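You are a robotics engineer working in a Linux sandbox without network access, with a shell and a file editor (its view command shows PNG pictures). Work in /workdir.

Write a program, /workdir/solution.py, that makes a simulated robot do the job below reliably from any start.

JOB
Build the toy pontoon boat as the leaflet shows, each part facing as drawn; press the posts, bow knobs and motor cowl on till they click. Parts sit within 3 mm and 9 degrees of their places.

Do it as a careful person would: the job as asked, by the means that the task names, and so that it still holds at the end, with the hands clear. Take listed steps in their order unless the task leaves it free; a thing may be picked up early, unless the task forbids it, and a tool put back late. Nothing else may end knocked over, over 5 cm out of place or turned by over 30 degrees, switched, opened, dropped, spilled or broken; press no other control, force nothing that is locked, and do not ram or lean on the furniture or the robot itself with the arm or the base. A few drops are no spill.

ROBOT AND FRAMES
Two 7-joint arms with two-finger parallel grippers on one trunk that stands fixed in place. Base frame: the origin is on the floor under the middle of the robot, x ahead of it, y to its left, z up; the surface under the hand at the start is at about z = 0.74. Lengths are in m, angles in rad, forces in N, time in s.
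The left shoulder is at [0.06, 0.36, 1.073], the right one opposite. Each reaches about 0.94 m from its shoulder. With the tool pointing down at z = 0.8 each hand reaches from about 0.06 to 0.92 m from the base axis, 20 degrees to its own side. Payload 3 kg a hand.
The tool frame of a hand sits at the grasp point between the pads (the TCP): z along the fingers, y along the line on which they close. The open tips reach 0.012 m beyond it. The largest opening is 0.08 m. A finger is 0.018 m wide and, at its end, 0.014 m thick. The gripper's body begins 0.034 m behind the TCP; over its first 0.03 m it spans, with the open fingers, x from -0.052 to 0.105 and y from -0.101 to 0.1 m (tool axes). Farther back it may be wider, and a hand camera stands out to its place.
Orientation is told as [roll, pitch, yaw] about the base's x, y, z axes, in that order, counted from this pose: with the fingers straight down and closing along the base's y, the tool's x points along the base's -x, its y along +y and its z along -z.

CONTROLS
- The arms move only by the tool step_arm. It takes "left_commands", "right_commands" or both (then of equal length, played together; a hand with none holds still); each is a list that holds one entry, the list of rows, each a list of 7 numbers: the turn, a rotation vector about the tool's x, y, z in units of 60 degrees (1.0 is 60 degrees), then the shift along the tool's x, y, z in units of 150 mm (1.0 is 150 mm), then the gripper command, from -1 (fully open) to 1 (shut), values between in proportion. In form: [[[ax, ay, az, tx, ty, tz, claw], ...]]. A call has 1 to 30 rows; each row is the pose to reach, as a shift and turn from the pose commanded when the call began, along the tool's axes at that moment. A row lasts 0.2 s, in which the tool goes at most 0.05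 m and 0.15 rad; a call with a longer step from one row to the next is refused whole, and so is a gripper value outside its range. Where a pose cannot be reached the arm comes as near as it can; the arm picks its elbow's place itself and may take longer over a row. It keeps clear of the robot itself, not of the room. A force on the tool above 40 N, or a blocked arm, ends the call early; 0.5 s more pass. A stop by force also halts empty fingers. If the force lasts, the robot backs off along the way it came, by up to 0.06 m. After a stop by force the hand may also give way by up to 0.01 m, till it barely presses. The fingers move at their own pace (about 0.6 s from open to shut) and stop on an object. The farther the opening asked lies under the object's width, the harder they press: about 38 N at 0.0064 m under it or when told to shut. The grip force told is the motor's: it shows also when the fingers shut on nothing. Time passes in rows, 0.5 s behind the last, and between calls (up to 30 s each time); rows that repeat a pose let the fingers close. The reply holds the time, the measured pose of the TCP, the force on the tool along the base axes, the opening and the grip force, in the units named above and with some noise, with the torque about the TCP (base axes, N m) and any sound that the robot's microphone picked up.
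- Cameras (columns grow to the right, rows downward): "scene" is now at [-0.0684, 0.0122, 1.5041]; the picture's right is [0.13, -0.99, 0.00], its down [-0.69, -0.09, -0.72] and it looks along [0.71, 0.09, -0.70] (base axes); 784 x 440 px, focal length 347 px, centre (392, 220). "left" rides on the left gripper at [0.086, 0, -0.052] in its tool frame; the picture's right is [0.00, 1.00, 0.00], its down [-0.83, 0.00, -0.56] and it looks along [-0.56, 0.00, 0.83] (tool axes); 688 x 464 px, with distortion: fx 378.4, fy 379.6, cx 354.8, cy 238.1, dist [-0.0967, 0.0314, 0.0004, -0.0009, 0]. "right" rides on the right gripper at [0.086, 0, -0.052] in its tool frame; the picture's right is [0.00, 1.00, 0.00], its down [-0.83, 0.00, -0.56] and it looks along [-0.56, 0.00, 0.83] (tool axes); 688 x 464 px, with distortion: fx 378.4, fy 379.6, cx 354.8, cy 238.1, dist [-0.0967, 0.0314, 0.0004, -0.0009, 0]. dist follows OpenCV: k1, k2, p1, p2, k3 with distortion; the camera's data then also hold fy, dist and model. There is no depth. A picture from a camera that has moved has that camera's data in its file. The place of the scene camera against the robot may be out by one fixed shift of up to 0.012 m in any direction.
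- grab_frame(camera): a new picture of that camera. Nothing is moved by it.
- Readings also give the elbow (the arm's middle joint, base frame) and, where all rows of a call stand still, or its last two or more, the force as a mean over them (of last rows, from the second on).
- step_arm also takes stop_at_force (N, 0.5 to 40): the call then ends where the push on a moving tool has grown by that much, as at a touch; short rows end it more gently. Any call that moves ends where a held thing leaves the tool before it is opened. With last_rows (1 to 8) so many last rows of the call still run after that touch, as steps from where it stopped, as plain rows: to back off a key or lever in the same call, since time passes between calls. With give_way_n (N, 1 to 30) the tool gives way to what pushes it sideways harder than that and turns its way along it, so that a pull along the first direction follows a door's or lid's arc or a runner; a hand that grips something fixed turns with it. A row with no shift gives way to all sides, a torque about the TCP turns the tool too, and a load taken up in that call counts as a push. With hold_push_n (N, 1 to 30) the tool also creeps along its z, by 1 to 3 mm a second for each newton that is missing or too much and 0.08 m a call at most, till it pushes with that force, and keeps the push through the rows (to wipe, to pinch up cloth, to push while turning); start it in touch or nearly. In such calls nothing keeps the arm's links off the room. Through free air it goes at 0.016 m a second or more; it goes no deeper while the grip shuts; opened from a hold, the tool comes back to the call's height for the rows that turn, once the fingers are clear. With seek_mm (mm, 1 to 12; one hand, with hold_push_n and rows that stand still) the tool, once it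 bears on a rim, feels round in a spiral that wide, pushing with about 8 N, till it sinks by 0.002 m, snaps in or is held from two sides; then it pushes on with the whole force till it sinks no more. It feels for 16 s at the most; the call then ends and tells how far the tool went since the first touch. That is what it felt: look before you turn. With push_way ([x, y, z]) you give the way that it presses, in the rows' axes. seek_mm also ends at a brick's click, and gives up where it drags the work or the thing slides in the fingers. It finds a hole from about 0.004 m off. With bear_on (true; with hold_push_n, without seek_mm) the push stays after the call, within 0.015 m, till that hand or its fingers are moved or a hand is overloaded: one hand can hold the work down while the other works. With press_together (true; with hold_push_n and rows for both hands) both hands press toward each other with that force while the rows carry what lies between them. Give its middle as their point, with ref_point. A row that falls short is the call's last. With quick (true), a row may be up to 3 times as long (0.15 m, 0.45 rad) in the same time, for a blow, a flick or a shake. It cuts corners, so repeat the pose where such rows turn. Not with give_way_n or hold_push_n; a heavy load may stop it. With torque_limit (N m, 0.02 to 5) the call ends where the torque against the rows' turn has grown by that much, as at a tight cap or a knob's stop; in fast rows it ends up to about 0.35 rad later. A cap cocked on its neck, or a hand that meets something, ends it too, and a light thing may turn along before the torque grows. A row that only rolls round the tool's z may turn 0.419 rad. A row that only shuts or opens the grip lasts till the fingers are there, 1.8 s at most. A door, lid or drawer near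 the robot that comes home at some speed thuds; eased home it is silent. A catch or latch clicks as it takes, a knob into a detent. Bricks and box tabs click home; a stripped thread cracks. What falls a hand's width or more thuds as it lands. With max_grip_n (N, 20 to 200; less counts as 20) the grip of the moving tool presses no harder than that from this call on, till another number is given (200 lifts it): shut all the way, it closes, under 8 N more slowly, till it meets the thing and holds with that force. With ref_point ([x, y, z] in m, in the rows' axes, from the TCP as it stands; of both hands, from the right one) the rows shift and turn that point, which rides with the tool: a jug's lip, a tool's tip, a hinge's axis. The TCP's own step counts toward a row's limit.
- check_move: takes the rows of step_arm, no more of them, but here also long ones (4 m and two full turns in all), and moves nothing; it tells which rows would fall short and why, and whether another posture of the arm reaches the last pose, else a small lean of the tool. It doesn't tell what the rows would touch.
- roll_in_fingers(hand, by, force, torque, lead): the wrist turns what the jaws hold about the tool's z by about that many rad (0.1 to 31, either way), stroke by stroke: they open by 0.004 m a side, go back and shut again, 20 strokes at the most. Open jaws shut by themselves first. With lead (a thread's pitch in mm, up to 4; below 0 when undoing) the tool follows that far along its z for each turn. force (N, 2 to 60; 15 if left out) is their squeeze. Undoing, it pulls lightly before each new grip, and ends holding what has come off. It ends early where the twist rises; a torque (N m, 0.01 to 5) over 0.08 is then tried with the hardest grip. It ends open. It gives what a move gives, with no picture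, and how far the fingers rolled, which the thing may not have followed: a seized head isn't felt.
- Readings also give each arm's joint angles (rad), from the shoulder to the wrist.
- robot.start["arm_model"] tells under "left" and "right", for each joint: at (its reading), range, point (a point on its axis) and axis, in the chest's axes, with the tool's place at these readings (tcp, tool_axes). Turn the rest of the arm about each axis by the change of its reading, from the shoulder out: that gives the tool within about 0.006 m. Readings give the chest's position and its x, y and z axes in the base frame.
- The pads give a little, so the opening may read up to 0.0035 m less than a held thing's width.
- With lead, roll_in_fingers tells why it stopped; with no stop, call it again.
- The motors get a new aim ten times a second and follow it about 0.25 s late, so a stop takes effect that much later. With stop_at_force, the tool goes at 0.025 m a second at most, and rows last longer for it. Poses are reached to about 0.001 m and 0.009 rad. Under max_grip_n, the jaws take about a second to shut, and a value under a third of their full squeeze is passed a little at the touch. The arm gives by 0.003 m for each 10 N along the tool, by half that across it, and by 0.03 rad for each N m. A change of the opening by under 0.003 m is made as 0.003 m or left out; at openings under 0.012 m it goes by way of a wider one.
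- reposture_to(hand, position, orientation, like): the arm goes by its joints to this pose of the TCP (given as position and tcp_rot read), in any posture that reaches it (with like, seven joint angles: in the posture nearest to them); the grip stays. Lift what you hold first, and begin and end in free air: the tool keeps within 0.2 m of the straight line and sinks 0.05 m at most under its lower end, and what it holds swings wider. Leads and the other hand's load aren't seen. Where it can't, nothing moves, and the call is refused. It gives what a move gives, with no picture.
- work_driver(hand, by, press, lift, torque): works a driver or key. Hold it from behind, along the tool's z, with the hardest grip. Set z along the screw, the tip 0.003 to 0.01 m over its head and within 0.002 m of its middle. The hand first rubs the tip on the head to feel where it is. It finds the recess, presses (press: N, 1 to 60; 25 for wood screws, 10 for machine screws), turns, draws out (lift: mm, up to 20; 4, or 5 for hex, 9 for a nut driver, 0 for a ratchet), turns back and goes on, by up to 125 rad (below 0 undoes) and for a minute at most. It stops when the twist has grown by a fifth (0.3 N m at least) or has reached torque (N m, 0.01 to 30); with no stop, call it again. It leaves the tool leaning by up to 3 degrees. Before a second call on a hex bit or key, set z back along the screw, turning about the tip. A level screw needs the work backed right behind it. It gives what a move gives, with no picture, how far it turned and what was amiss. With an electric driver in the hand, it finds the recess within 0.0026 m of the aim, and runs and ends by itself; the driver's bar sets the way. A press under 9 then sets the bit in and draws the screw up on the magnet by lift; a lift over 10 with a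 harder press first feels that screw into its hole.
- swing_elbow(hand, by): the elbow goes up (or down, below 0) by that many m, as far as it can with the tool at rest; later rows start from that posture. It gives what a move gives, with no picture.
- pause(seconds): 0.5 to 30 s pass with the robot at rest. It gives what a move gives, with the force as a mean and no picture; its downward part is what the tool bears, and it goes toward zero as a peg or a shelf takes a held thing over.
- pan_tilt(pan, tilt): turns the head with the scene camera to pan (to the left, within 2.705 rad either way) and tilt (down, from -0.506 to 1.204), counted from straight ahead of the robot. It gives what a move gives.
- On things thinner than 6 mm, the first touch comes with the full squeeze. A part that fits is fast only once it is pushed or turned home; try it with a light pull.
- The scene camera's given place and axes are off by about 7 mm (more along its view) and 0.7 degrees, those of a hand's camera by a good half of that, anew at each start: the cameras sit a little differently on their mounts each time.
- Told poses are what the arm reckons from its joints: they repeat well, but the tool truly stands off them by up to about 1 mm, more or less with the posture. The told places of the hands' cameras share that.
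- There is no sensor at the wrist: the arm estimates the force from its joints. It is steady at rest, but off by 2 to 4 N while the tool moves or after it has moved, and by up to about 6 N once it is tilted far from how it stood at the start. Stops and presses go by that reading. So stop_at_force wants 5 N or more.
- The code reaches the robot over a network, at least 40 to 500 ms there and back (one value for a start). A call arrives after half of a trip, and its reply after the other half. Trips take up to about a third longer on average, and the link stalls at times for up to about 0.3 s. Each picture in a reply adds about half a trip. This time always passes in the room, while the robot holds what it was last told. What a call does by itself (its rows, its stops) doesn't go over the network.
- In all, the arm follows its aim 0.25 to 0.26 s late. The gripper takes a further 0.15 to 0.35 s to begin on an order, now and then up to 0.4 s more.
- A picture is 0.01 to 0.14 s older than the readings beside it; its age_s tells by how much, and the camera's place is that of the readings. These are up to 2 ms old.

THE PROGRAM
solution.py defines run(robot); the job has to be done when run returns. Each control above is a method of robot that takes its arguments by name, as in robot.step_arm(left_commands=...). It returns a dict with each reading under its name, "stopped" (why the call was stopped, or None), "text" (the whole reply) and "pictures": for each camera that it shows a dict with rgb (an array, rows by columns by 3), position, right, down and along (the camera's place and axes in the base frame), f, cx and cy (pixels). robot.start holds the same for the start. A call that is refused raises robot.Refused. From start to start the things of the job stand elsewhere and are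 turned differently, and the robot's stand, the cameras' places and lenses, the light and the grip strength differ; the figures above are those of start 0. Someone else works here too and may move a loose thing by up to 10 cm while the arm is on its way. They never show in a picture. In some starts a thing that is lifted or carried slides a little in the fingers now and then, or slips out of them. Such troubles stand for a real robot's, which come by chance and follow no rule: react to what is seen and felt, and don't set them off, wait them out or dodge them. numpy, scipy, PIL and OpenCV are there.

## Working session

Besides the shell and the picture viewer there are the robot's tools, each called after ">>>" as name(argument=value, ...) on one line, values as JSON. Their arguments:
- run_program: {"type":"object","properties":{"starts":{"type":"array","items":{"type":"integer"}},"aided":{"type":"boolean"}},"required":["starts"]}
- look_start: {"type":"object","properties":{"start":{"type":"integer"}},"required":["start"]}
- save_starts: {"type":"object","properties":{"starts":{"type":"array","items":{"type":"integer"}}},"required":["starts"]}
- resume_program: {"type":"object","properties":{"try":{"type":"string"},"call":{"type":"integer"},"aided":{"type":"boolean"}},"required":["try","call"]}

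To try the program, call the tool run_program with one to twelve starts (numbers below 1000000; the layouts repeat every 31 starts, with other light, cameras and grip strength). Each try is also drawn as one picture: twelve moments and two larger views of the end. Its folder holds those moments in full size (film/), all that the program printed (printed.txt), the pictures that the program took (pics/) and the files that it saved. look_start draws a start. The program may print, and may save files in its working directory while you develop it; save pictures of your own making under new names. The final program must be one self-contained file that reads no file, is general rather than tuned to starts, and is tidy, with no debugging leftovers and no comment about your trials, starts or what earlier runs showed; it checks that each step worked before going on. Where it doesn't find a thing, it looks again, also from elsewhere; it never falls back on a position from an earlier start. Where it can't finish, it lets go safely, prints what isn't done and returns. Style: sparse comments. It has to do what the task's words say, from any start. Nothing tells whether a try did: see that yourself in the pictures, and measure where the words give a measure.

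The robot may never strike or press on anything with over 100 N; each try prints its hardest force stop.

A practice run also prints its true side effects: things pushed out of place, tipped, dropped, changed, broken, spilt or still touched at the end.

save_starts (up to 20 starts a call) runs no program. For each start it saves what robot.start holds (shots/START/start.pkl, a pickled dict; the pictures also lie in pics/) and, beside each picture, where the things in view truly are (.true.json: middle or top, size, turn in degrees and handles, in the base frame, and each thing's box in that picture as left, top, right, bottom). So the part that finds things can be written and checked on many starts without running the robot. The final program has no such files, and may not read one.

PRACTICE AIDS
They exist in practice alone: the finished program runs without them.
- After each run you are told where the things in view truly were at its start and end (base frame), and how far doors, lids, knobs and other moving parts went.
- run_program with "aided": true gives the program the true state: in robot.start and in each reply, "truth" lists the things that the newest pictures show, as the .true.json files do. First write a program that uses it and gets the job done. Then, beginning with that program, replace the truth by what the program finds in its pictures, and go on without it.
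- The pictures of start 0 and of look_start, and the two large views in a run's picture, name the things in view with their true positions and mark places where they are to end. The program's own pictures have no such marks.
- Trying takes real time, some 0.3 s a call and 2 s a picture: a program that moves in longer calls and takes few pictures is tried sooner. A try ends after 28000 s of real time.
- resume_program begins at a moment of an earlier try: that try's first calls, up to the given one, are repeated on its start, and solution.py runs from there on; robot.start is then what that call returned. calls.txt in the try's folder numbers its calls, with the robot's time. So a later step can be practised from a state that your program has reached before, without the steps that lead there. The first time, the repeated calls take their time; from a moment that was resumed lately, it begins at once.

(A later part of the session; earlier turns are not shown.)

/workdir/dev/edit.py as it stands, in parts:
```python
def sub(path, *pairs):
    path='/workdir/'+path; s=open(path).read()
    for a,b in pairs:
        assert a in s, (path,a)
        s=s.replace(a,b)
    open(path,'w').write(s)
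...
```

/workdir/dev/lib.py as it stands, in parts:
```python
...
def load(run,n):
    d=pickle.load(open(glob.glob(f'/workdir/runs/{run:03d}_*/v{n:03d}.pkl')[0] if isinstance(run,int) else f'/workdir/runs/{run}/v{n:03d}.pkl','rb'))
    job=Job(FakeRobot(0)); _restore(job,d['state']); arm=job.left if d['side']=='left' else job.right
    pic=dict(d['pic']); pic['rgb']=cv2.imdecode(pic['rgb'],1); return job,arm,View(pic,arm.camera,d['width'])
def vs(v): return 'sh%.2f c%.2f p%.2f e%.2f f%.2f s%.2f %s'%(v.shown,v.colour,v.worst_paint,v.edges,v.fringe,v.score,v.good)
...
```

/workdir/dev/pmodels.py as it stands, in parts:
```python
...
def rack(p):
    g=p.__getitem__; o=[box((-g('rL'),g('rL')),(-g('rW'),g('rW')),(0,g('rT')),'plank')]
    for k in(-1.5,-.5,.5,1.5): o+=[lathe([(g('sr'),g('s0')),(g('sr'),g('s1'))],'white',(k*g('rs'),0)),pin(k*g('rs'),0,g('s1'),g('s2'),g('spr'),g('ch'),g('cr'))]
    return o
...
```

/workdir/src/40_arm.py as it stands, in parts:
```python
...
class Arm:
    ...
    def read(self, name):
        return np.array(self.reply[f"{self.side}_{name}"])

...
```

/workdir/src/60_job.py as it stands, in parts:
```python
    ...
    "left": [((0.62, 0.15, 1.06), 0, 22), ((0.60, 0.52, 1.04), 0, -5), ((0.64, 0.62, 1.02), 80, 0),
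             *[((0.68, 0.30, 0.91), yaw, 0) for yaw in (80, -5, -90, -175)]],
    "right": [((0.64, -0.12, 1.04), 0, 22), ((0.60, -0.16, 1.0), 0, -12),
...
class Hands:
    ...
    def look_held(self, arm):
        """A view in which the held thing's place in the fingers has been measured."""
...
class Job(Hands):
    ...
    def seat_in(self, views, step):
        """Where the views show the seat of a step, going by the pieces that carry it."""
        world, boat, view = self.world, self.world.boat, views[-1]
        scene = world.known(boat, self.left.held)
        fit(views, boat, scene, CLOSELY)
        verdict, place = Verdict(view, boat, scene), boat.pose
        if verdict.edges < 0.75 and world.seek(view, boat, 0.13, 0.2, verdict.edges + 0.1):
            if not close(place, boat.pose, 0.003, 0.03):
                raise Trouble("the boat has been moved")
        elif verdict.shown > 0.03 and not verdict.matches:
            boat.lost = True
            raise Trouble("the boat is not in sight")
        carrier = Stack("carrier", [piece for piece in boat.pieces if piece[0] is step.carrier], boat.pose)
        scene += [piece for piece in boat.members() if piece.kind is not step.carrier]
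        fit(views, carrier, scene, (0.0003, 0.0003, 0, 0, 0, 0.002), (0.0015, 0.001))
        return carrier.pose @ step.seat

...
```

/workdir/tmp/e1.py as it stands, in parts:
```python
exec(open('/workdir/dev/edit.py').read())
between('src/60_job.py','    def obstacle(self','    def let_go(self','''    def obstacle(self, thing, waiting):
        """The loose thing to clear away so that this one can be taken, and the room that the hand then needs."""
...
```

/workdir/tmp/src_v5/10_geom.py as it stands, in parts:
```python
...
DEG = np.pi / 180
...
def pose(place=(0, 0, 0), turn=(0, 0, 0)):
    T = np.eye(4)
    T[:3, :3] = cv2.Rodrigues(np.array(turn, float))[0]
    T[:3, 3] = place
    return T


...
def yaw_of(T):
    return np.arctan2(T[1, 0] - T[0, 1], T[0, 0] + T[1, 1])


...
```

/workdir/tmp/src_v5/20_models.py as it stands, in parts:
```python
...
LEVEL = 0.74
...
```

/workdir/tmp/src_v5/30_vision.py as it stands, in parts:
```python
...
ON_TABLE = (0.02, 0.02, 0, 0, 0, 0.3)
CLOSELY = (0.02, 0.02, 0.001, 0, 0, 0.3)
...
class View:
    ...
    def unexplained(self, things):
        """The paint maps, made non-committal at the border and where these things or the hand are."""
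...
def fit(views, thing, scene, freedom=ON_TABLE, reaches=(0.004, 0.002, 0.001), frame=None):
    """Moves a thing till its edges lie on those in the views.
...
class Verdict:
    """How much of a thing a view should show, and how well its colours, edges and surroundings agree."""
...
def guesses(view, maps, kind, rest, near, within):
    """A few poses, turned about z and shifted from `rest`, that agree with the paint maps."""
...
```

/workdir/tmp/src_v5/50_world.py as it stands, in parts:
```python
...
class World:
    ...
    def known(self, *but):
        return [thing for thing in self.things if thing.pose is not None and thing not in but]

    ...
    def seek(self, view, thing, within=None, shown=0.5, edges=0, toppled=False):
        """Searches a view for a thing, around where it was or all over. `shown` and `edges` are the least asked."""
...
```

```bash
cd /workdir && cat src/20_models.py src/55_plan.py; cat dev/edit.py; cat dev/l.sh
```

```text
# ---------------------------------------------------------------- the parts

LEVEL = 0.74

# Against the table's colour: log brightness of a lit top, log red/green, log blue/green.
PAINTS = {
    "table": (0, 0, 0), "white": (0.59, 0.18, 0.09), "paper": (0.6, 0.17, 0.11), "silver": (0.47, 0.15, 0.15),
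    "grey": (0.15, 0.11, 0.16), "black": (-0.55, 0.1, 0.13), "hole": (-1.1, 0.1, 0), "pale": (0.29, 0.27, -0.1),
    "wood": (0.13, 0.4, -0.28), "orange": (-0.05, 0.76, -0.68), "yellow": (0.35, 0.28, -0.72),
    "red": (-0.11, 1.07, 0.09), "green": (-0.03, -0.58, -0.35), "blue": (0, -0.32, 0.47),
    "navy": (-0.15, -0.29, 0.46), "sky": (0.44, 0, 0.22)}


class Kind:
    """The model of a part. It looks the same again after a turn by `period` about its z."""

    def __init__(self, name, solids, period=2 * np.pi):
        self.name, self.solids, self.period = name, solids, period
        self.paints = np.array([list(PAINTS).index(solid.paint) for solid in solids])
        self.corners = np.vstack([solid.corners for solid in solids])
        self.edge_ends = np.vstack([solid.corners[solid.edges] for solid in solids])
        self.edge_planes = np.vstack([solid.planes[solid.sides] for solid in solids])
        self.bounds = np.array([[self.corners.min(0), self.corners.max(0)]])
        self.middle = self.bounds[0].mean(0)
        self.radius = np.linalg.norm(self.corners - self.middle, axis=1).max()

    @cached_property
    def skin(self):
        """Points strewn over the outside, more densely on rare paints, with their normals and paints."""
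        random = np.random.default_rng(0)
        facets = np.vstack([solid.corners[solid.facets] for solid in self.solids])
        normals = np.vstack([solid.planes[solid.facet_face, :3] for solid in self.solids])
        paints = np.repeat(self.paints, [len(solid.facets) for solid in self.solids])
        areas = np.linalg.norm(np.cross(facets[:, 1] - facets[:, 0], facets[:, 2] - facets[:, 0]), axis=1) / 2
        odds = areas / np.sqrt(np.bincount(paints, areas)[paints])
        picks = random.choice(len(odds), int(np.clip(areas.sum() / 0.003 ** 2, 800, 8000)), p=odds / odds.sum())
        points = np.einsum("ij,ijk->ik", random.dirichlet((1, 1, 1), len(picks)), facets[picks])
        above = points + 0.0002 * normals[picks]
        bare = np.all([(above @ solid.planes[:, :3].T + solid.planes[:, 3]).max(1) > 0 for solid in self.solids], 0)
        return points[bare], normals[picks][bare], paints[picks][bare]

    def grounded(self, turn):
        """A turned pose, lifted so that the lowest corner is at z = 0."""
        return shifted(turn, -apply(turn, self.corners)[:, 2].min() * Z)

    def unspun(self, place):
        """The same pose, with the x axis of a round kind turned down."""
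        return place if self.period else place @ pose(turn=np.arctan2(-place[2, 1], -place[2, 0]) * Z)

    def resting(self, place):
        """The pose at rest on the table that is nearest to this one."""
        place = self.unspun(place)
        rest = max((rest for rest, _ in self.rests), key=lambda rest: rest[2, :3] @ place[2, :3])
        rest = turned(rest, yaw_of(place @ inverse(rest)) * Z)
        return shifted(rest, (apply(place, self.middle) - apply(rest, self.middle)) * (1, 1, 0) + LEVEL * Z)

    @cached_property
    def rests(self):
        """The poses in which it lies still on a level top, each with the tilt from which it falls back there."""
        weight = np.average([(solid.low + solid.high) / 2 for solid in self.solids], 0,
                            [solid.volume for solid in self.solids])
        found = {}
        for level in (X, Y) if self.period else (X,):
            outline = ConvexHull((self.corners - weight) @ np.array([level, Z]).T)
            for ends, (out, up, offset) in zip(outline.points[outline.simplices], outline.equations):
                foot = outline.points[outline.points @ (out, up) + offset > -0.001] @ (-up, out)
                tipping = np.arctan2(min(-foot.min(), foot.max()), -offset)
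                if np.prod(ends @ (-up, out)) < 0 and tipping > 9 * DEG and (out > -0.01 or self.period):
                    turn = pose(turn=np.arctan2(out, -up) * np.cross(Z, level))
                    found.setdefault(tuple((3 * turn[2]).round()), (self.grounded(turn), tipping))
        return list(found.values())


class Thing:
    """A part at its place. `stand` tells on which stack it sits, and where; `tried` lists the grips used so far."""

    def __init__(self, kind, place=None, stand=None):
        self.kind, self.base, self.pose, self.stand = kind, kind, place, stand
        self.lost, self.tried = False, []

    @property
    def middle(self):
        return apply(self.pose, self.kind.middle)

    @property
    def upright(self):
        return self.pose[2, 2] > 0.97


class Stack(Thing):
    """Parts that sit on one another and move as one. Each piece is a kind and its pose in the stack."""

    def __init__(self, name, pieces, place=None, period=2 * np.pi):
        super().__init__(pieces[0][0], place)
        self.name = name
        self.arrange(pieces, period)

    def arrange(self, pieces, period=2 * np.pi):
        self.pieces = pieces
        self.kind = Kind(self.name, [Solid(1000 * apply(seat, solid.corners), solid.paint)
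                                     for kind, seat in pieces for solid in kind.solids], period)

    def members(self):
        return [Thing(kind, self.pose @ seat, (self, seat)) for kind, seat in self.pieces]


def both(half):
    return -half, half


def pin(x, y, foot, top):
    return lathe([(3, foot), (3, top - 1.2), (2.2, top)], "pale", (x, y), sides=16)


def stud(x, y, foot, top):
    return box((x - 3.9, x + 3.9), (y - 3.9, y + 3.9), (foot, top), "pale")


def hole(x, y, z, radius=3.5):
    return lathe([(radius, z - 0.02), (radius, z + 0.02)], "hole", (x, y), sides=16)


def bores(places, depth, radius=3.5):
    return [hole(x, y, z, radius) for x, y in places for z in (0, depth)]


def socket(x=0, square=False):
    return box(both(4.3), both(4.3), both(0.02), "hole") if square else hole(x, 0, 0)


def side_plank(side, paint):
    return [box(both(130), (-24.5 * side, 19.5 * side), (0, 8.8), "wood"),
            box(both(130), (19.5 * side, 24.5 * side), (0, 8.8), paint),
            *bores([(x, 8 * side) for x in BEAMS], 8.8), *[pin(x, 2 * side, 8.8, 17.8) for x in (38, 78)]]


def knob(paint):
    return [lathe([(7.4, 0), (7.4, 13.5), (6.4, 15.4), (4, 17)], paint), socket()]


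BEAMS = (-113, -7, 113)
HULL = Kind("hull", [
    *[lathe([(14, -143), (16, -141), (16, 122), (12, 142.4), (2, 161.7)], "silver", (y, 16), axis=0)
      for y in both(52)],
    *[box((x - 9, x + 9), both(70), (29, 38), "pale") for x in BEAMS],
    *[pin(x, y, 38, 56.2) for x in BEAMS for y in both(58)], *[pin(x, 0, 38, 47.2) for x in both(113)],
    box((-177, -107), both(12), (6.7, 12), "pale"), box((-119, -107), both(12), (12, 29), "pale"),
    stud(-163, 0, 12, 21)])
MIDDLE_PLANK = Kind("middle plank", [
    box(both(130), both(24.5), (0, 8.8), "wood"), *bores([(-113, 0), (113, 0)], 8.8),
    pin(58, 0, 8.8, 17.8), stud(-80, 0, 8.8, 17.8)])
RED_PLANK = Kind("red edged plank", side_plank(1, "red") + [pin(x, 2, 8.8, 17.8) for x in (-80, -40)])
GREEN_PLANK = Kind("green edged plank", side_plank(-1, "green") + [stud(x, 2, 8.8, 17.8) for x in (-79, -34)])
COOLER = Kind("cooler", [
    box(both(15.9), both(10.8), (0, 20.2), "orange"), box(both(16.5), both(11.5), (20.2, 25), "white", 1.5),
    socket(square=True)], np.pi)
TABLE = Kind("toy table", [
    lathe([(11, 0), (11, 10)], "wood"), lathe([(4.5, 10), (4.5, 24)], "wood"),
    lathe([(16, 24), (16, 32.1), (15, 33.1)], "yellow"), socket()], 0)
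BENCH = Kind("bench", [
    box(both(32.3), both(16.3), (0, 10.9), "navy"), box(both(33), both(17), (10.9, 17.3), "white", 2),
    box(both(33), (8, 17), (17.3, 34.3), "white", 3), socket(-20), socket(20)])
CHAIR = Kind("helm chair", [
    box(both(11.9), both(12.9), (0, 19), "navy", 0.7), box((-12, -5), both(13), (19, 42.1), "navy", 3),
    socket(square=True)])
CONSOLE = Kind("helm console", [
    box(both(11), both(16), (0, 30), "white"), box(both(11), both(16), (20, 36.1), "white", 2),
    box((6.2, 8.9), both(15.7), (36.1, 45.7), "sky"), lathe([(9, -14), (9, -11)], "black", (0, 27), axis=0),
    socket(square=True)])
OUTBOARD = Kind("outboard", [
    box(both(13), both(11), (0, 12.4), "grey"), box(both(8.8), both(5.5), (12.4, 39), "grey"),
    lathe([(15, 39), (15, 47)], "grey"), pin(0, 0, 47, 56),
    lathe([(5.5, -15.3), (5.5, -13)], "red", (0, 8), axis=0, sides=8), socket(square=True)])
COWL = Kind("motor cowl", [lathe([(15.4, 0), (15.4, 16.5), (12.8, 21.1), (8, 24)], "black"), socket()], 0)
RED_KNOB = Kind("red bow knob", knob("red"), 0)
GREEN_KNOB = Kind("green bow knob", knob("green"), 0)
POST = Kind("post", [lathe([(6.6, 0), (6.6, 75.3)], "white"), pin(0, 0, 75.3, 84.3), socket()], 0)
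CANOPY = Kind("canopy", [
    box(both(66), both(70), (0, 5.8), "blue"), *bores(itertools.product(both(53), both(58)), 5.8, 3.65),
    Solid([(56.7 * t, side * (12 - 11 * t * t), z) for t in np.linspace(-1, 1, 11) for side in both(1)
           for z in (5.8, 20.4)], "red")], np.pi)
RACK = Kind("post rack", [box(both(85), both(20), (0, 8), "wood")], np.pi)
RACK_SEATS = [pose((x / 1000, 0, 0.008)) for x in (-69, -23, 23, 69)]
LEAFLET = Kind("leaflet", [Solid([(0.364 * up + back, y, up) for up in (0, 285) for y in both(217) for back in (-4, 3)],
                                 "paper")])


# ---------------------------------------------------------------- the leaflet's steps, and how the parts are held

Grip = namedtuple("Grip", "pose width cost play", defaults=(0.005,))
Hold = namedtuple("Hold", "place yaw width cost slides rise play by_tips", defaults=(0, (), 0, 5, ()))
Plan = namedtuple("Plan", "cost arm grip opening goal")
NO_PLAN = Plan(np.inf, None, None, None, None)


class Step:
    """A part's seat on the boat: x runs to the bow, y to port.

    The pins meet the part `entry` above its seat, and it is let go of `drop` above it.
    """

    def __init__(self, kind, x, y, z, carrier, yaw=0, entry=9, drop=0, clicks=False):
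        self.kind, self.carrier, self.entry, self.drop, self.clicks = kind, carrier, entry / 1000, drop / 1000, clicks
        self.seat = pose(np.array([x, y, z]) / 1000, yaw * DEG * Z)


DECK = 47
STEPS = [
    Step(MIDDLE_PLANK, 0, 0, 38, HULL),
    Step(RED_PLANK, 0, 50, 38, HULL, entry=18, drop=7), Step(GREEN_PLANK, 0, -50, 38, HULL, entry=18, drop=7),
    Step(COOLER, -80, 0, DECK, MIDDLE_PLANK), Step(TABLE, 58, 0, DECK, MIDDLE_PLANK),
    Step(BENCH, -60, 52, DECK, RED_PLANK), Step(BENCH, 58, 52, DECK, RED_PLANK),
    Step(BENCH, 58, -52, DECK, GREEN_PLANK, yaw=180),
    Step(CHAIR, -79, -48, DECK, GREEN_PLANK), Step(CONSOLE, -34, -48, DECK, GREEN_PLANK),
    Step(OUTBOARD, -163, 0, 12, HULL),
    Step(GREEN_KNOB, 113, -58, DECK, HULL, clicks=True), Step(RED_KNOB, 113, 58, DECK, HULL, clicks=True),
    Step(COWL, -163, 0, 59, OUTBOARD, clicks=True),
    *[Step(POST, x, y, DECK, HULL, clicks=True) for x in BEAMS[:2] for y in both(58)],
    Step(CANOPY, -60, 0, DECK + 75.3, POST)]

# The TCP's place, the tool's yaw (None for any), the width there, and how far the hand may slide and rise.
BY_EDGES = Hold((0, 0, 15), 0, 49, slides=(15, 30, 50))
HOLDS = {
    HULL: [Hold((-7, 0, 38), 90, 18, slides=(12,))],
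    MIDDLE_PLANK: [BY_EDGES, Hold((-80, 0, 22), 90, 7.8, 1.8)],
    RED_PLANK: [BY_EDGES, Hold((38, 2, 22), 90, 6, 2.2)],
    GREEN_PLANK: [BY_EDGES, Hold((-34, 2, 22), 90, 7.8, 1.8)],
    COOLER: [Hold((0, 0, 19), 0, 23, 0, (9,), 6), Hold((0, 0, 19), 90, 33, 0.1, (6,), 6)],
    TABLE: [Hold((0, 0, 28), None, 32, rise=5), Hold((0, 0, 5), None, 22, 1, rise=3)],
    BENCH: [Hold((0, 12.5, 31), 0, 9, 0, (15,)), Hold((0, 0, 16), 0, 34, 0.5), Hold((0, 0, 15), 90, 66, 0.8, (9,))],
    CHAIR: [Hold((-3, 0, 17), 0, 26), Hold((-8.5, 0, 35), 90, 7, 0.6, (6,))],
    CONSOLE: [Hold((0, 0, 25), 0, 32, 0, (5,), 6), Hold((-1.5, 0, 27), 90, 25, 1, (7,), 5)],
    OUTBOARD: [Hold((0, 0, 43), None, 30, rise=5)],
    COWL: [Hold((0, 0, 16), None, 30.8, rise=3)],
    RED_KNOB: [Hold((0, 0, 16), None, 14.8, rise=2)], GREEN_KNOB: [Hold((0, 0, 16), None, 14.8, rise=2)],
    POST: [Hold((0, 0, z), None, 13.2, (65 - z) / 50) for z in (65, 42, 15)],
    CANOPY: [Hold((0, 0, 20), 0, 24)]}
FURNITURE = (COOLER, TABLE, BENCH, CHAIR, CONSOLE)


def proper_holds(thing, up):
    """The holds that keep a thing in a known pose, each with a line on which the fingers may close."""
    for hold in HOLDS[thing.base]:
        for yaw in np.arange(0, 360, 15) if hold.yaw is None else (hold.yaw, hold.yaw + 180):
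            closing = pose(turn=yaw * DEG * Z)[:3, 1]
            if abs(closing @ up) < (0.15 if hold.yaw is None else 0.65):
                yield hold, closing


def any_holds(thing, up, step=15):
    """The proper holds, and rough ones across a thing at any yaw, in which it may turn."""
    yield from proper_holds(thing, up)
    middle, first = 1000 * thing.kind.middle, unit(np.cross(up, X if abs(up[0]) < 0.7 else Y))
    corners = 1000 * thing.kind.corners - middle
    for yaw in np.arange(0, 360, step):
        closing = apply(pose(turn=yaw * DEG * up), first)
        across, length = corners @ closing, np.ptp(corners @ np.cross(up, closing))
        width, slides = np.ptp(across), np.arange(length / 2 - 20, 10, -22)
        if width < 68:
            place = middle + closing * (across.max() - width / 2)
            yield Hold(place, None, width, 1.5 + width / 30, slides, 3, width - 4, by_tips=(8, 16)), closing


def square_holds(thing, up):
    """The holds in which the fingers meet a thing's sides squarely, so that it can be turned over in them."""
    return any_holds(thing, up, 90)


def grips(thing, up, most_lean, holds):
    """The ways to hold a thing from above, as poses of the tool; both they and `up` are in the thing's frame."""
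    found, floor = [], (thing.kind.corners @ up).min()
    for hold, closing in holds(thing, up):
        point, ahead = np.array(hold.place) / 1000, unit(np.cross(up, closing))
        frame = pose(point)
        frame[:3, :3] = np.column_stack([ahead, closing, np.cross(ahead, closing)])
        awkward = hold.cost + 4 * abs(closing @ up) + sum(0.4 * (closing @ other > 0.8) for other in thing.tried)
        for lean in np.arange(-most_lean, most_lean + 1, 10) * DEG:
            lift = max(0, 1000 * (floor - point @ up) + 14) + 12 * np.cos(lean) + 9 * abs(np.sin(lean)) - 12
            short = [-np.sign(lean) * slide for slide in hold.by_tips if abs(lean) > 35 * DEG]
            for slide, rise in itertools.product([0, *hold.slides, *np.negative(hold.slides), *short], {0, hold.rise}):
                cost = awkward + 2 * abs(lean) + 0.003 * abs(slide) / thing.kind.radius + rise / 15
                found.append(Grip(frame @ pose((slide * X - (lift + rise) * Z) / 1000, lean * Y),
                                  hold.width / 1000, cost, hold.play / 1000))
    return [grip for grip in found
            if up[2] > 0.97 or gap(hand_boxes(grip.width + 0.004)[0], grip.pose, thing.kind.skin[0], 0.001) > 0]


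def rising(thing):
    """Poses, with their costs, in which to let go of a thing so that it comes to stand, or nearer to that."""
    if thing.upright:
        return [(np.eye(4), 0)]
    return [(shifted(thing.kind.grounded(turned(rest, tilt * axis)), drop * Z), 3 * (1 - rest[2, 2]) + 6 * tilt + 250 * drop)
            for rest, tipping in thing.kind.rests if rest[2, 2] > thing.pose[2, 2] + 0.3 or rest[2, 2] > 0.99
            for tilt in np.arange(0, 0.7 * tipping, 5 * DEG) for axis in ((X, -X, Y, -Y) if tilt else (X,))
            for drop in np.arange(0, min(0.025, (tipping - 8 * DEG) / 12), 0.006)]


def lying(thing):
    """The pose in which a thing is laid down as it is."""
    rest = thing.kind.resting(thing.pose)
    return [(shifted(rest, -apply(rest, thing.kind.middle) * (1, 1, 0) - LEVEL * Z), 0)]


def clears_table(tool, opening):
    fingers, body = hand_boxes(opening)
    return abs(tool[2, 1]) < 0.65 and tool[2, 2] < 0.02 and height(body, tool) > 0.004 and height(fingers, tool) > 0.0005


def righting_grips(thing):
    """The grips by which a thing that lies on the table can be brought nearer to standing."""
    rest, stances = thing.kind.resting(thing.pose), [shifted(stance, LEVEL * Z) for stance, _ in rising(thing)]
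    return [grip for grip in grips(thing, rest[2, :3], 50, square_holds) if clears_table(rest @ grip.pose, grip.width)
            and any(clears_table(stance @ grip.pose, grip.width) for stance in stances)]


def access(arm, thing, place, grip, points):
    """The cost of having the hand about a thing that rests at `place`, and the opening to use there."""
    tool = place @ grip.pose
    if not clears_table(tool, grip.width):
        return np.inf, None
    fingers, body = hand_boxes(grip.width)
    cost = max(arm.strain(tool), arm.strain(shifted(tool, 0.09 * Z)))
    if cost == np.inf:
        return cost, None
    ups = [shifted(tool, up * Z) for up in (0, 0.02, 0.045, 0.08)]
    room = min(height(body, tool), gap(body, grip.pose, thing.kind.corners), *(gap(body, up, points) for up in ups))
    if room < 0.004:
        return np.inf, None
    points = points[points[:, 2] > LEVEL + height(fingers, tool) - 0.0005]
    opening = min(WIDE, grip.width + np.clip(min(gap(fingers, up, points) for up in ups), 0.004, 0.016))
    slack = min((opening - grip.width) / 2, *(gap(hand_boxes(opening)[0], up, points) for up in ups))
    if slack < 0.0015:
        return np.inf, None
    return cost + max(0, 1 - room / 0.015) + 3 * max(0, 1 - slack / 0.006) ** 2, opening


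def ways_to_take(arms, thing, place, others, most_lean=50, holds=proper_holds):
    """Plans, as yet without a goal, to pick up a thing that stands at `place`; the cheapest first."""
    points, ways = cloud(others, place[:3, 3]), []
    for arm, grip in itertools.product(arms, grips(thing, place[2, :3], most_lean, holds)):
        cost, opening = access(arm, thing, place, grip, points)
        if cost < np.inf:
            ways.append(Plan(grip.cost + cost, arm, grip, opening, None))
    return sorted(ways, key=lambda way: way.cost)


def likeness_of(way):
    """What tells ways of taking a round thing apart."""
    return way.arm.side, *way.grip.pose[2].round(4)


def plan_move(ways, thing, goals, others, onward=lambda goal: 0):
    """The cheapest of the ways that leads to one of the goals. These come in the order of their own costs."""
    best = NO_PLAN
    if not thing.kind.period and thing.upright:
        alike = itertools.groupby(sorted(ways, key=likeness_of), likeness_of)
        ways = sorted((next(group) for _, group in alike), key=lambda way: way.cost)
    usable = {}
    for goal, extra in goals:
        if not ways or ways[0].cost + extra > best.cost - 0.05:
            break
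        stance, found = tuple(goal[2].round(4)), best
        if stance not in usable:
            usable[stance] = [way for way in ways if clears_table(goal @ way.grip.pose, way.grip.width)]
        points = cloud(others, goal[:3, 3]) if usable[stance] else None
        for way in usable[stance]:
            if way.cost + extra < found.cost:
                cost = way.cost + extra + access(way.arm, thing, goal, way.grip, points)[0]
                if cost < found.cost - 0.05:
                    found = way._replace(cost=cost, goal=goal)
        if found is not best:
            best = min(best, found._replace(cost=found.cost + onward(goal)), key=lambda plan: plan.cost)
    return best
def sub(path, *pairs):
    path='/workdir/'+path; s=open(path).read()
    for a,b in pairs:
        assert a in s, (path,a)
        s=s.replace(a,b)
    open(path,'w').write(s)
def between(path,a,b,new):
    path='/workdir/'+path; s=open(path).read(); i=s.index(a); k=s.index(b,i) if b else len(s)
    open(path,'w').write(s[:i]+new+s[k:])
#!/bin/bash
# l.sh RUNDIR : short log
grep -v " view \|  seat \|picked True\|as muc \[\]$\|as much \[\]$\|as mu \[\]$\|took off\|  park\|known\|heard: snap" /workdir/runs/$1*/log.txt -h | awk '!/in hand/ || /BAD/' | cut -c1-${2:-140}
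```

```bash
cd /workdir && cat > tmp/t1.py <<'E'
exec(open('/workdir/dev/lib.py').read())
for run,ns in (('024_start35',range(86,96)),('019_start36',range(48,58))):
  for n in ns:
    job,arm,v=load(run,n); w=job.world
    b=w.boat; p0=b.pose.copy(); vd=Verdict(v,b,w.known(b))
    near=np.linalg.norm((b.middle - v.tool[:3, 3])[:2])
    s=vs(vd)
    fit([v],b,w.known(b),v.camera.freedom); v2=Verdict(v,b,w.known(b))
    print(run,n,arm.side,(p0[:3,3]*1e3).round(1),'%.2f'%(yaw_of(p0)/DEG),'d%.2f'%near,s,vd.enough,'->',((b.pose-p0)[:3,3]*1e3).round(1),'%.2f'%((yaw_of(b.pose)-yaw_of(p0))/DEG),vs(v2))
E
timeout 300 python3 tmp/t1.py
```

```text
024_start35 86 left [695.4 204.7 739.4] -9.60 d0.09 sh0.41 c0.88 p0.62 e0.81 f0.77 s2.07 True True -> [-0.1 -0.2  0. ] -0.29 sh0.41 c0.89 p0.79 e0.82 f0.63 s2.03 True
024_start35 87 left [695.5 204.9 740.2] -9.80 d0.09 sh0.37 c0.89 p0.72 e0.90 f0.73 s2.16 True True -> [-0.  -0.1  0. ] -0.03 sh0.37 c0.89 p0.72 e0.90 f0.77 s2.17 True
024_start35 88 left [695.6 205.  740.5] -9.78 d0.09 sh0.42 c0.88 p0.68 e0.75 f0.79 s2.02 True True -> [-0.   0.1  0. ] 0.07 sh0.42 c0.88 p0.65 e0.74 f0.75 s2.00 True
024_start35 89 right [695.6 205.2 740.7] -9.70 d0.44 sh0.00 c0.00 p0.00 e0.00 f0.00 s0.00 False False -> [0. 0. 0.] 0.00 sh0.00 c0.00 p0.00 e0.00 f0.00 s0.00 False
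024_start35 90 right [695.6 205.2 740.7] -9.70 d0.44 sh0.00 c0.00 p0.00 e0.00 f0.00 s0.00 False False -> [0. 0. 0.] 0.00 sh0.00 c0.00 p0.00 e0.00 f0.00 s0.00 False
024_start35 91 right [695.6 205.2 740.7] -9.70 d0.31 sh0.12 c0.68 p0.48 e0.27 f0.83 s1.36 False True -> [-3.2 -5.6  0. ] -0.06 sh0.11 c0.76 p0.58 e0.62 f0.94 s1.85 True
024_start35 92 left [692.4 199.6 740.7] -9.76 d0.31 sh0.01 c0.00 p0.00 e0.00 f0.00 s0.00 False False -> [-3.2 -4.9  0. ] 4.47 sh0.01 c0.00 p0.00 e0.00 f0.00 s0.00 False
024_start35 93 left [692.4 199.6 740.7] -9.76 d0.31 sh0.00 c0.00 p0.00 e0.00 f0.00 s0.00 False False -> [0. 0. 0.] 0.00 sh0.00 c0.00 p0.00 e0.00 f0.00 s0.00 False
024_start35 94 left [692.4 199.6 740.7] -9.76 d0.06 sh0.56 c0.68 p0.33 e0.29 f0.58 s1.26 False True -> [0.9 2.6 0. ] 1.52 sh0.55 c0.75 p0.55 e0.33 f0.92 s1.54 False
024_start35 95 left [692.6 202.2 742.1] -8.60 d0.00 sh0.94 c0.76 p0.31 e0.20 f0.60 s1.26 False True -> [2.6 2.1 0. ] -0.11 sh0.93 c0.84 p0.48 e0.37 f0.65 s1.54 False
019_start36 48 left [704.6 274.7 740.4] 0.50 d0.05 sh0.22 c0.79 p0.63 e0.83 f1.00 s2.13 True True -> [-0.2 -0.6  0. ] 0.15 sh0.22 c0.79 p0.61 e0.91 f1.00 s2.20 True
019_start36 49 left [704.4 274.5 740.3] 0.62 d0.05 sh0.32 c0.88 p0.58 e0.84 f0.94 s2.19 True True -> [0.2 0.1 0. ] -0.12 sh0.33 c0.88 p0.58 e0.85 f1.00 s2.24 True
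019_start36 50 left [704.5 274.5 740.4] 0.49 d0.05 sh0.23 c0.79 p0.59 e0.88 f1.00 s2.18 True True -> [0.2 0.1 0. ] 0.23 sh0.23 c0.80 p0.65 e0.90 f1.00 s2.20 True
019_start36 51 left [704.6 274.4 740.6] 0.66 d0.05 sh0.51 c0.89 p0.43 e0.73 f0.88 s2.05 True True -> [-1.5 -0.2  0. ] -0.21 sh0.50 c0.89 p0.46 e0.86 f0.97 s2.23 True
019_start36 52 right [703.  274.  740.8] 0.43 d0.53 sh0.00 c0.00 p0.00 e0.00 f0.00 s0.00 False False -> [0. 0. 0.] 0.00 sh0.00 c0.00 p0.00 e0.00 f0.00 s0.00 False
019_start36 53 right [703.  274.  740.8] 0.43 d0.53 sh0.00 c0.00 p0.00 e0.00 f0.00 s0.00 False False -> [0. 0. 0.] 0.00 sh0.00 c0.00 p0.00 e0.00 f0.00 s0.00 False
019_start36 54 right [703.  274.  740.8] 0.43 d0.25 sh0.34 c0.73 p0.41 e0.23 f0.75 s1.33 False True -> [ 1.2 -6.7  0. ] -1.33 sh0.34 c0.79 p0.47 e0.62 f0.80 s1.81 True
019_start36 55 left [704.3 267.3 740.8] -0.89 d0.25 sh0.00 c0.00 p0.00 e0.00 f0.00 s0.00 False False -> [0. 0. 0.] 0.00 sh0.00 c0.00 p0.00 e0.00 f0.00 s0.00 False
019_start36 56 left [704.3 267.3 740.8] -0.89 d0.25 sh0.00 c0.00 p0.00 e0.00 f0.00 s0.00 False False -> [0. 0. 0.] 0.00 sh0.00 c0.00 p0.00 e0.00 f0.00 s0.00 False
019_start36 57 left [704.3 267.3 740.8] -0.89 d0.07 sh0.63 c0.83 p0.12 e0.18 f0.45 s1.24 False True -> [-0.7  3.8  0. ] 0.84 sh0.62 c0.86 p0.31 e0.26 f0.48 s1.36 False
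```

```bash
cd /workdir && cat > tmp/t1.py <<'E'
exec(open('/workdir/dev/lib.py').read())
for run,n,true in (('024_start35',94,88),('019_start36',57,51)):
    job,arm,v=load(run,n); w=job.world; job.left.view=lambda: v
    tp=load(run,true+1)[0].world.boat.pose
    view=job.look_held(arm); b=w.boat; p0=b.pose.copy(); scene=w.known(b,arm.held)
    def rep(tag): print(run,n,tag,((b.pose-tp)[:3,3]*1e3).round(1),'%.2f'%((yaw_of(b.pose)-yaw_of(tp))/DEG),vs(Verdict(view,b,scene)))
    rep('start')
    fit([view],b,scene,CLOSELY); rep('fit')
    p1=b.pose.copy()
    maps=view.unexplained(w.known(b))
    t=time.time(); places=guesses(view,maps,b.kind,pose(LEVEL*Z),b.middle,0.13); print(time.time()-t)
    for p in places:
        b.pose=p; rep('guess'); fit([view],b,scene,ON_TABLE,(0.005,0.003,0.001)); rep('   fitted')
    b.pose=p1; print(w.seek(view,b,0.13,0.2,0.4)); rep('seek')
    b.pose=p0; fit([view],b,scene,ON_TABLE,(0.01,0.006,0.003,0.001)); rep('wide')
    b.pose=p0; fit([view],b,scene,ON_TABLE,(0.008,0.004,0.002,0.001)); rep('wide8')
    b.pose=tp; fit([view],b,scene,CLOSELY); rep('true')
E
timeout 300 python3 tmp/t1.py
```

```text
024_start35 94 start [-3.2 -5.6  0. ] -0.06 sh0.56 c0.68 p0.33 e0.28 f0.59 s1.26 False
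024_start35 94 fit [-3.  -3.   1.4] 1.10 sh0.55 c0.76 p0.49 e0.38 f0.94 s1.62 False
0.3717916011810303
False
024_start35 94 seek [-3.  -3.   1.4] 1.10 sh0.55 c0.76 p0.49 e0.38 f0.94 s1.62 False
024_start35 94 wide [-0.8 -0.8  0. ] -0.11 sh0.56 c0.87 p0.78 e0.75 f1.00 s2.12 True
024_start35 94 wide8 [-0.9 -0.8  0. ] -0.08 sh0.56 c0.87 p0.78 e0.74 f0.99 s2.11 True
024_start35 94 true [-0.3 -0.7 -0.6] -0.04 sh0.56 c0.87 p0.73 e0.82 f1.00 s2.19 True
019_start36 57 start [ 1.3 -6.7  0. ] -1.32 sh0.63 c0.83 p0.12 e0.18 f0.40 s1.22 False
019_start36 57 fit [-1.1 -4.2 -3.9] -0.32 sh0.65 c0.87 p0.23 e0.41 f0.50 s1.52 False
0.34906435012817383
False
019_start36 57 seek [-1.1 -4.2 -3.9] -0.32 sh0.65 c0.87 p0.23 e0.41 f0.50 s1.52 False
019_start36 57 wide [0.7 1.  0. ] -0.06 sh0.62 c0.95 p0.73 e0.90 f0.90 s2.31 True
019_start36 57 wide8 [0.7 1.  0. ] -0.06 sh0.62 c0.95 p0.73 e0.91 f0.94 s2.33 True
019_start36 57 true [0.8 1.1 0.2] -0.04 sh0.62 c0.95 p0.70 e0.90 f0.91 s2.31 True
```

```bash
cd /workdir && python3 - <<'E'
exec(open('/workdir/dev/edit.py').read())
sub('src/60_job.py',("""        fit(views, boat, scene, CLOSELY)
        verdict, place""","""        if Verdict(view, boat, scene).edges < 0.5:
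            fit(views, boat, scene, ON_TABLE, (0.01, 0.006))
        fit(views, boat, scene, CLOSELY)
        verdict, place"""))
E
ls runs | tr '\n' ' '; cat > tmp/t1.py <<'E'
exec(open('/workdir/dev/lib.py').read())
import os
for run in sorted(os.listdir('runs')):
  if run[:3] in ('024','019'):
    ref=load(run,40)[0].world.rack.pose
    print(run,ref[:2,3],end=' ')
    for n in range(1,14):
        job,arm,v=load(run,n); w=job.world
        after=load(run,n+1)[0]; v.camera.error=(after.left if arm.side=='left' else after.right).camera.error
        r=w.rack; known=r.pose is not None
        r.pose=ref; sh=Verdict(v,r,w.known(r)).shown
        if sh>0.2:
            ok=w.seek(v,r,shown=0.3); vd=Verdict(v,r,w.known(r))
            print('| %d%s sh%.2f e%.2f %s %.0f'%(n,'k'*known,sh,vd.edges,ok,1e3*np.linalg.norm((r.pose-ref)[:2,3])),end=' ')
    print()
E
timeout 550 python3 tmp/t1.py
```

```text
002_start1 003_start0 005_start0 006_start4 007_start7 008_start4 009_start6 010_start0 010_start3 010_start6 010_start9 011_start0 012_start0 013_start0 014_start0 015_start1 015_start3 015_start9 016_start2 016_start4 016_start5 016_start7 017_start7 018_start7 019_start10 019_start11 019_start33 019_start36 019_start37 019_start8 020_start37 021_start37 022_start33 023_start33 024_start31 024_start32 024_start34 024_start35 024_start38 024_start40 025_start31 026_start31 027_start31 019_start10 [0.57  0.035] | 6 sh0.24 e0.86 False 0 | 7 sh0.25 e0.70 False 0 | 9 sh0.86 e0.83 True 7 | 13k sh0.46 e0.90 True 1 
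019_start11 [0.591 0.024] | 6 sh0.64 e0.90 True 3 | 7 sh0.23 e0.37 False 0 | 9 sh0.93 e0.87 True 4 | 12 sh0.47 e0.67 True 15 | 13 sh0.58 e0.93 True 1 
019_start33 [0.564 0.044] | 7 sh0.24 e0.87 False 0 | 9 sh0.78 e0.95 True 3 | 12k sh0.26 e0.93 False 0 | 13k sh0.49 e0.93 True 3 
019_start36 [0.628 0.073] | 5 sh0.26 e0.79 False 0 | 6 sh0.84 e0.82 True 1 | 7k sh0.48 e0.80 True 11 | 9k sh0.81 e0.97 True 2 | 12k sh0.75 e0.96 True 1 | 13k sh0.40 e0.90 True 2 
019_start37 [0.596 0.063] | 6 sh0.51 e0.61 True 12 | 7 sh0.41 e0.74 True 4 | 9 sh0.71 e0.97 True 2 | 12k sh0.65 e0.92 False 0 | 13k sh0.49 e0.97 True 2 
019_start8 [0.589 0.04 ] | 6 sh0.52 e0.89 True 1 | 7 sh0.31 e0.76 False 0 | 9 sh0.82 e0.79 True 5 | 12k sh0.58 e0.25 False 0 | 13k sh0.54 e0.20 False 0 Traceback (most recent call last):
  File "/workdir/tmp/t1.py", line 5, in <module>
    ref=load(run,40)[0].world.rack.pose
        ~~~~^^^^^^^^
  File "<string>", line 41, in load
FileNotFoundError: [Errno 2] No such file or directory: '/workdir/runs/024_start31/v040.pkl'
```

```bash
cd /workdir && sed -i "s/if run\[:3\] in ('024','019'):/if run[:3] in ('024',) and run!='024_start31':/; s/ref=load(run,40)/ref=load(run,60)/" tmp/t1.py && timeout 550 python3 tmp/t1.py; grep -h "HUNT\|known" runs/024_start3[2458]/log.txt | cut -c1-100 | head -70
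```

```text
024_start32 [0.618 0.034] | 6 sh0.68 e0.83 True 1 | 7 sh0.25 e0.91 False 0 | 9 sh0.93 e0.97 True 4 | 12 sh0.66 e0.94 True 2 | 13 sh0.41 e0.81 True 46 
024_start34 [0.586 0.082] | 6 sh0.55 e0.81 True 3 | 7 sh0.60 e0.90 False 0 | 9 sh0.59 e0.94 True 2 | 12 sh0.44 e0.84 True 2 | 13 sh0.44 e0.96 True 1 
024_start35 [0.578 0.031] | 6 sh0.29 e0.56 False 0 | 7 sh0.33 e0.31 False 0 | 9 sh0.84 e0.75 True 51 | 12 sh0.49 e0.84 True 1 | 13 sh0.61 e0.80 True 1 
024_start38 [0.563 0.045] | 7 sh0.34 e0.86 True 2 | 9 sh0.75 e0.98 True 4 | 12k sh0.32 e0.95 True 3 | 13k sh0.23 e0.95 False 0 
024_start40 [0.61  0.077] | 6 sh0.82 e0.97 True 1 | 7k sh0.60 e0.72 True 13 | 9k sh0.69 e0.30 False 0 | 12k sh0.60 e0.88 True 2 | 13k sh0.38 e0.43 False 0 
[3]    known 6 traces 5 [-0.14  5.03 -2.39] [0.79 0.12 0.12]
[5]    known 10 traces 10 [-0.68  3.02 -5.23] [ 0.77  0.33 -0.08]
[7]    known 10 traces 11 [ 0.01  2.91 -4.46] [ 0.66  0.31 -0.12]
[9]    known 10 traces 16 [-0.68  2.52 -4.52] [ 0.61  0.38 -0.1 ]
[11]    known 10 traces 19 [-1.3   2.28 -4.21] [ 0.56  0.47 -0.14]
[13]    known 10 traces 21 [-0.96  2.28 -4.32] [ 0.57  0.43 -0.14]
[15]    known 10 traces 24 [-0.84  2.29 -4.32] [ 0.57  0.42 -0.14]
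[19]    known 14 traces 9 [-0.3  -0.07  0.93] [0.33 0.06 0.08]
[21]    known 17 traces 20 [-0.17  4.71  6.78] [ 0.38  0.04 -0.06]
[23]    known 17 traces 27 [-2.83  3.45  6.97] [ 0.19  0.01 -0.07]
[25]    known 17 traces 37 [-2.86  3.78  6.96] [ 0.24 -0.01 -0.06]
[27]    known 17 traces 45 [-2.74  4.05  7.17] [ 0.26 -0.07 -0.06]
[29]    known 17 traces 53 [-2.76  4.11  7.2 ] [ 0.26 -0.07 -0.07]
[29] HUNT post rack
[182] HUNT cooler
[3]    known 5 traces 4 [-0.48 -1.93  1.18] [-0.1   0.21  0.38]
[5]    known 9 traces 9 [-0.43 -1.85  1.11] [-0.1   0.19  0.23]
[7]    known 9 traces 10 [ 1.06 -1.86  1.68] [-0.17  0.16  0.2 ]
[9]    known 9 traces 15 [ 0.93 -1.78  1.76] [-0.2   0.21  0.2 ]
[11]    known 9 traces 19 [ 0.68 -1.51  1.91] [-0.19  0.28  0.17]
[13]    known 9 traces 21 [ 0.81 -1.27  1.87] [-0.16  0.29  0.16]
[15]    known 9 traces 24 [ 0.82 -1.34  1.84] [-0.18  0.29  0.17]
[19]    known 13 traces 8 [ 0.17 -5.67  3.67] [-0.2  -0.08 -0.16]
[21]    known 17 traces 19 [ 0.53 -5.09  3.17] [-0.15 -0.2  -0.22]
[23]    known 17 traces 28 [-0.84 -5.01  3.19] [-0.21 -0.18 -0.23]
[25]    known 17 traces 37 [-0.64 -5.1   3.24] [-0.24 -0.21 -0.21]
[27]    known 17 traces 46 [-0.43 -5.44  3.3 ] [-0.29 -0.22 -0.21]
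[29]    known 17 traces 54 [-0.52 -5.4   3.25] [-0.29 -0.22 -0.22]
[29] HUNT post rack
[3]    known 5 traces 4 [-0.01  2.95 -2.25] [0.04 0.15 0.25]
[5]    known 9 traces 9 [-0.23 -0.29 -6.4 ] [-0.03  0.27  0.05]
[7]    known 9 traces 10 [-3.43 -0.16 -5.28] [-0.14  0.21 -0.01]
[9]    known 9 traces 14 [-1.94 -0.21 -4.32] [-0.16  0.14 -0.08]
[11]    known 9 traces 18 [-1.74 -0.07 -4.28] [-0.15  0.12 -0.08]
[13]    known 9 traces 21 [-1.87 -0.06 -4.39] [-0.15  0.14 -0.09]
[15]    known 9 traces 24 [-1.95 -0.01 -4.46] [-0.14  0.14 -0.1 ]
[19]    known 12 traces 7 [-0.03 -0.02  0.73] [ 0.4  -0.02 -0.04]
[21]    known 17 traces 18 [-0.04  1.3   1.91] [ 0.45 -0.09 -0.04]
[23]    known 17 traces 27 [-4.94  0.46  2.16] [ 0.29 -0.15 -0.04]
[25]    known 17 traces 34 [-4.79  0.11  2.17] [ 0.24 -0.15 -0.06]
[27]    known 17 traces 43 [-4.64  0.11  2.08] [ 0.25 -0.2  -0.11]
[29]    known 17 traces 50 [-4.74  0.2   2.07] [ 0.25 -0.18 -0.11]
[29] HUNT post rack
[480] HUNT hull
[487] HUNT helm console
[3]    known 5 traces 4 [ 0.04  2.79 -1.87] [0.22 0.08 0.11]
[5]    known 9 traces 9 [-0.62  0.86 -4.52] [ 0.21  0.31 -0.22]
[7]    known 9 traces 10 [-1.69  0.5  -3.84] [ 0.1   0.28 -0.26]
[9]    known 9 traces 15 [-2.55  0.12 -3.94] [ 0.02  0.34 -0.27]
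[11]    known 9 traces 19 [-2.44  0.53 -3.91] [ 0.08  0.35 -0.27]
[13]    known 10 traces 22 [-2.37  0.66 -3.91] [ 0.09  0.35 -0.27]
[15]    known 10 traces 25 [-2.36  0.63 -3.94] [ 0.09  0.35 -0.28]
[19]    known 13 traces 7 [ 0.24  0.07 -0.17] [-0.03 -0.07 -0.13]
[21]    known 18 traces 17 [0.3  5.24 7.78] [-0.09 -0.14 -0.16]
[23]    known 18 traces 26 [-2.51  4.29  7.73] [-0.13 -0.15 -0.17]
[25]    known 18 traces 35 [-1.55  4.08  7.74] [-0.21 -0.28 -0.15]
[27]    known 18 traces 44 [-1.41  4.2   7.92] [-0.21 -0.31 -0.15]
[29]    known 18 traces 52 [-1.41  4.2   7.99] [-0.21 -0.31 -0.15]
[139] HUNT green edged plank
```

```bash
cd /workdir && python3 - <<'E'
exec(open('/workdir/dev/edit.py').read())
sub('src/60_job.py',("""for yaw in (80, -5, -90, -175)]],""","""for yaw in (80, -5, -90, -175)], ((0.58, 0.08, 1.0), 0, -8)],"""))
E
./build.sh dev/hooks.py && cp -r src tmp/src_v6
```

```text
(no output)
```

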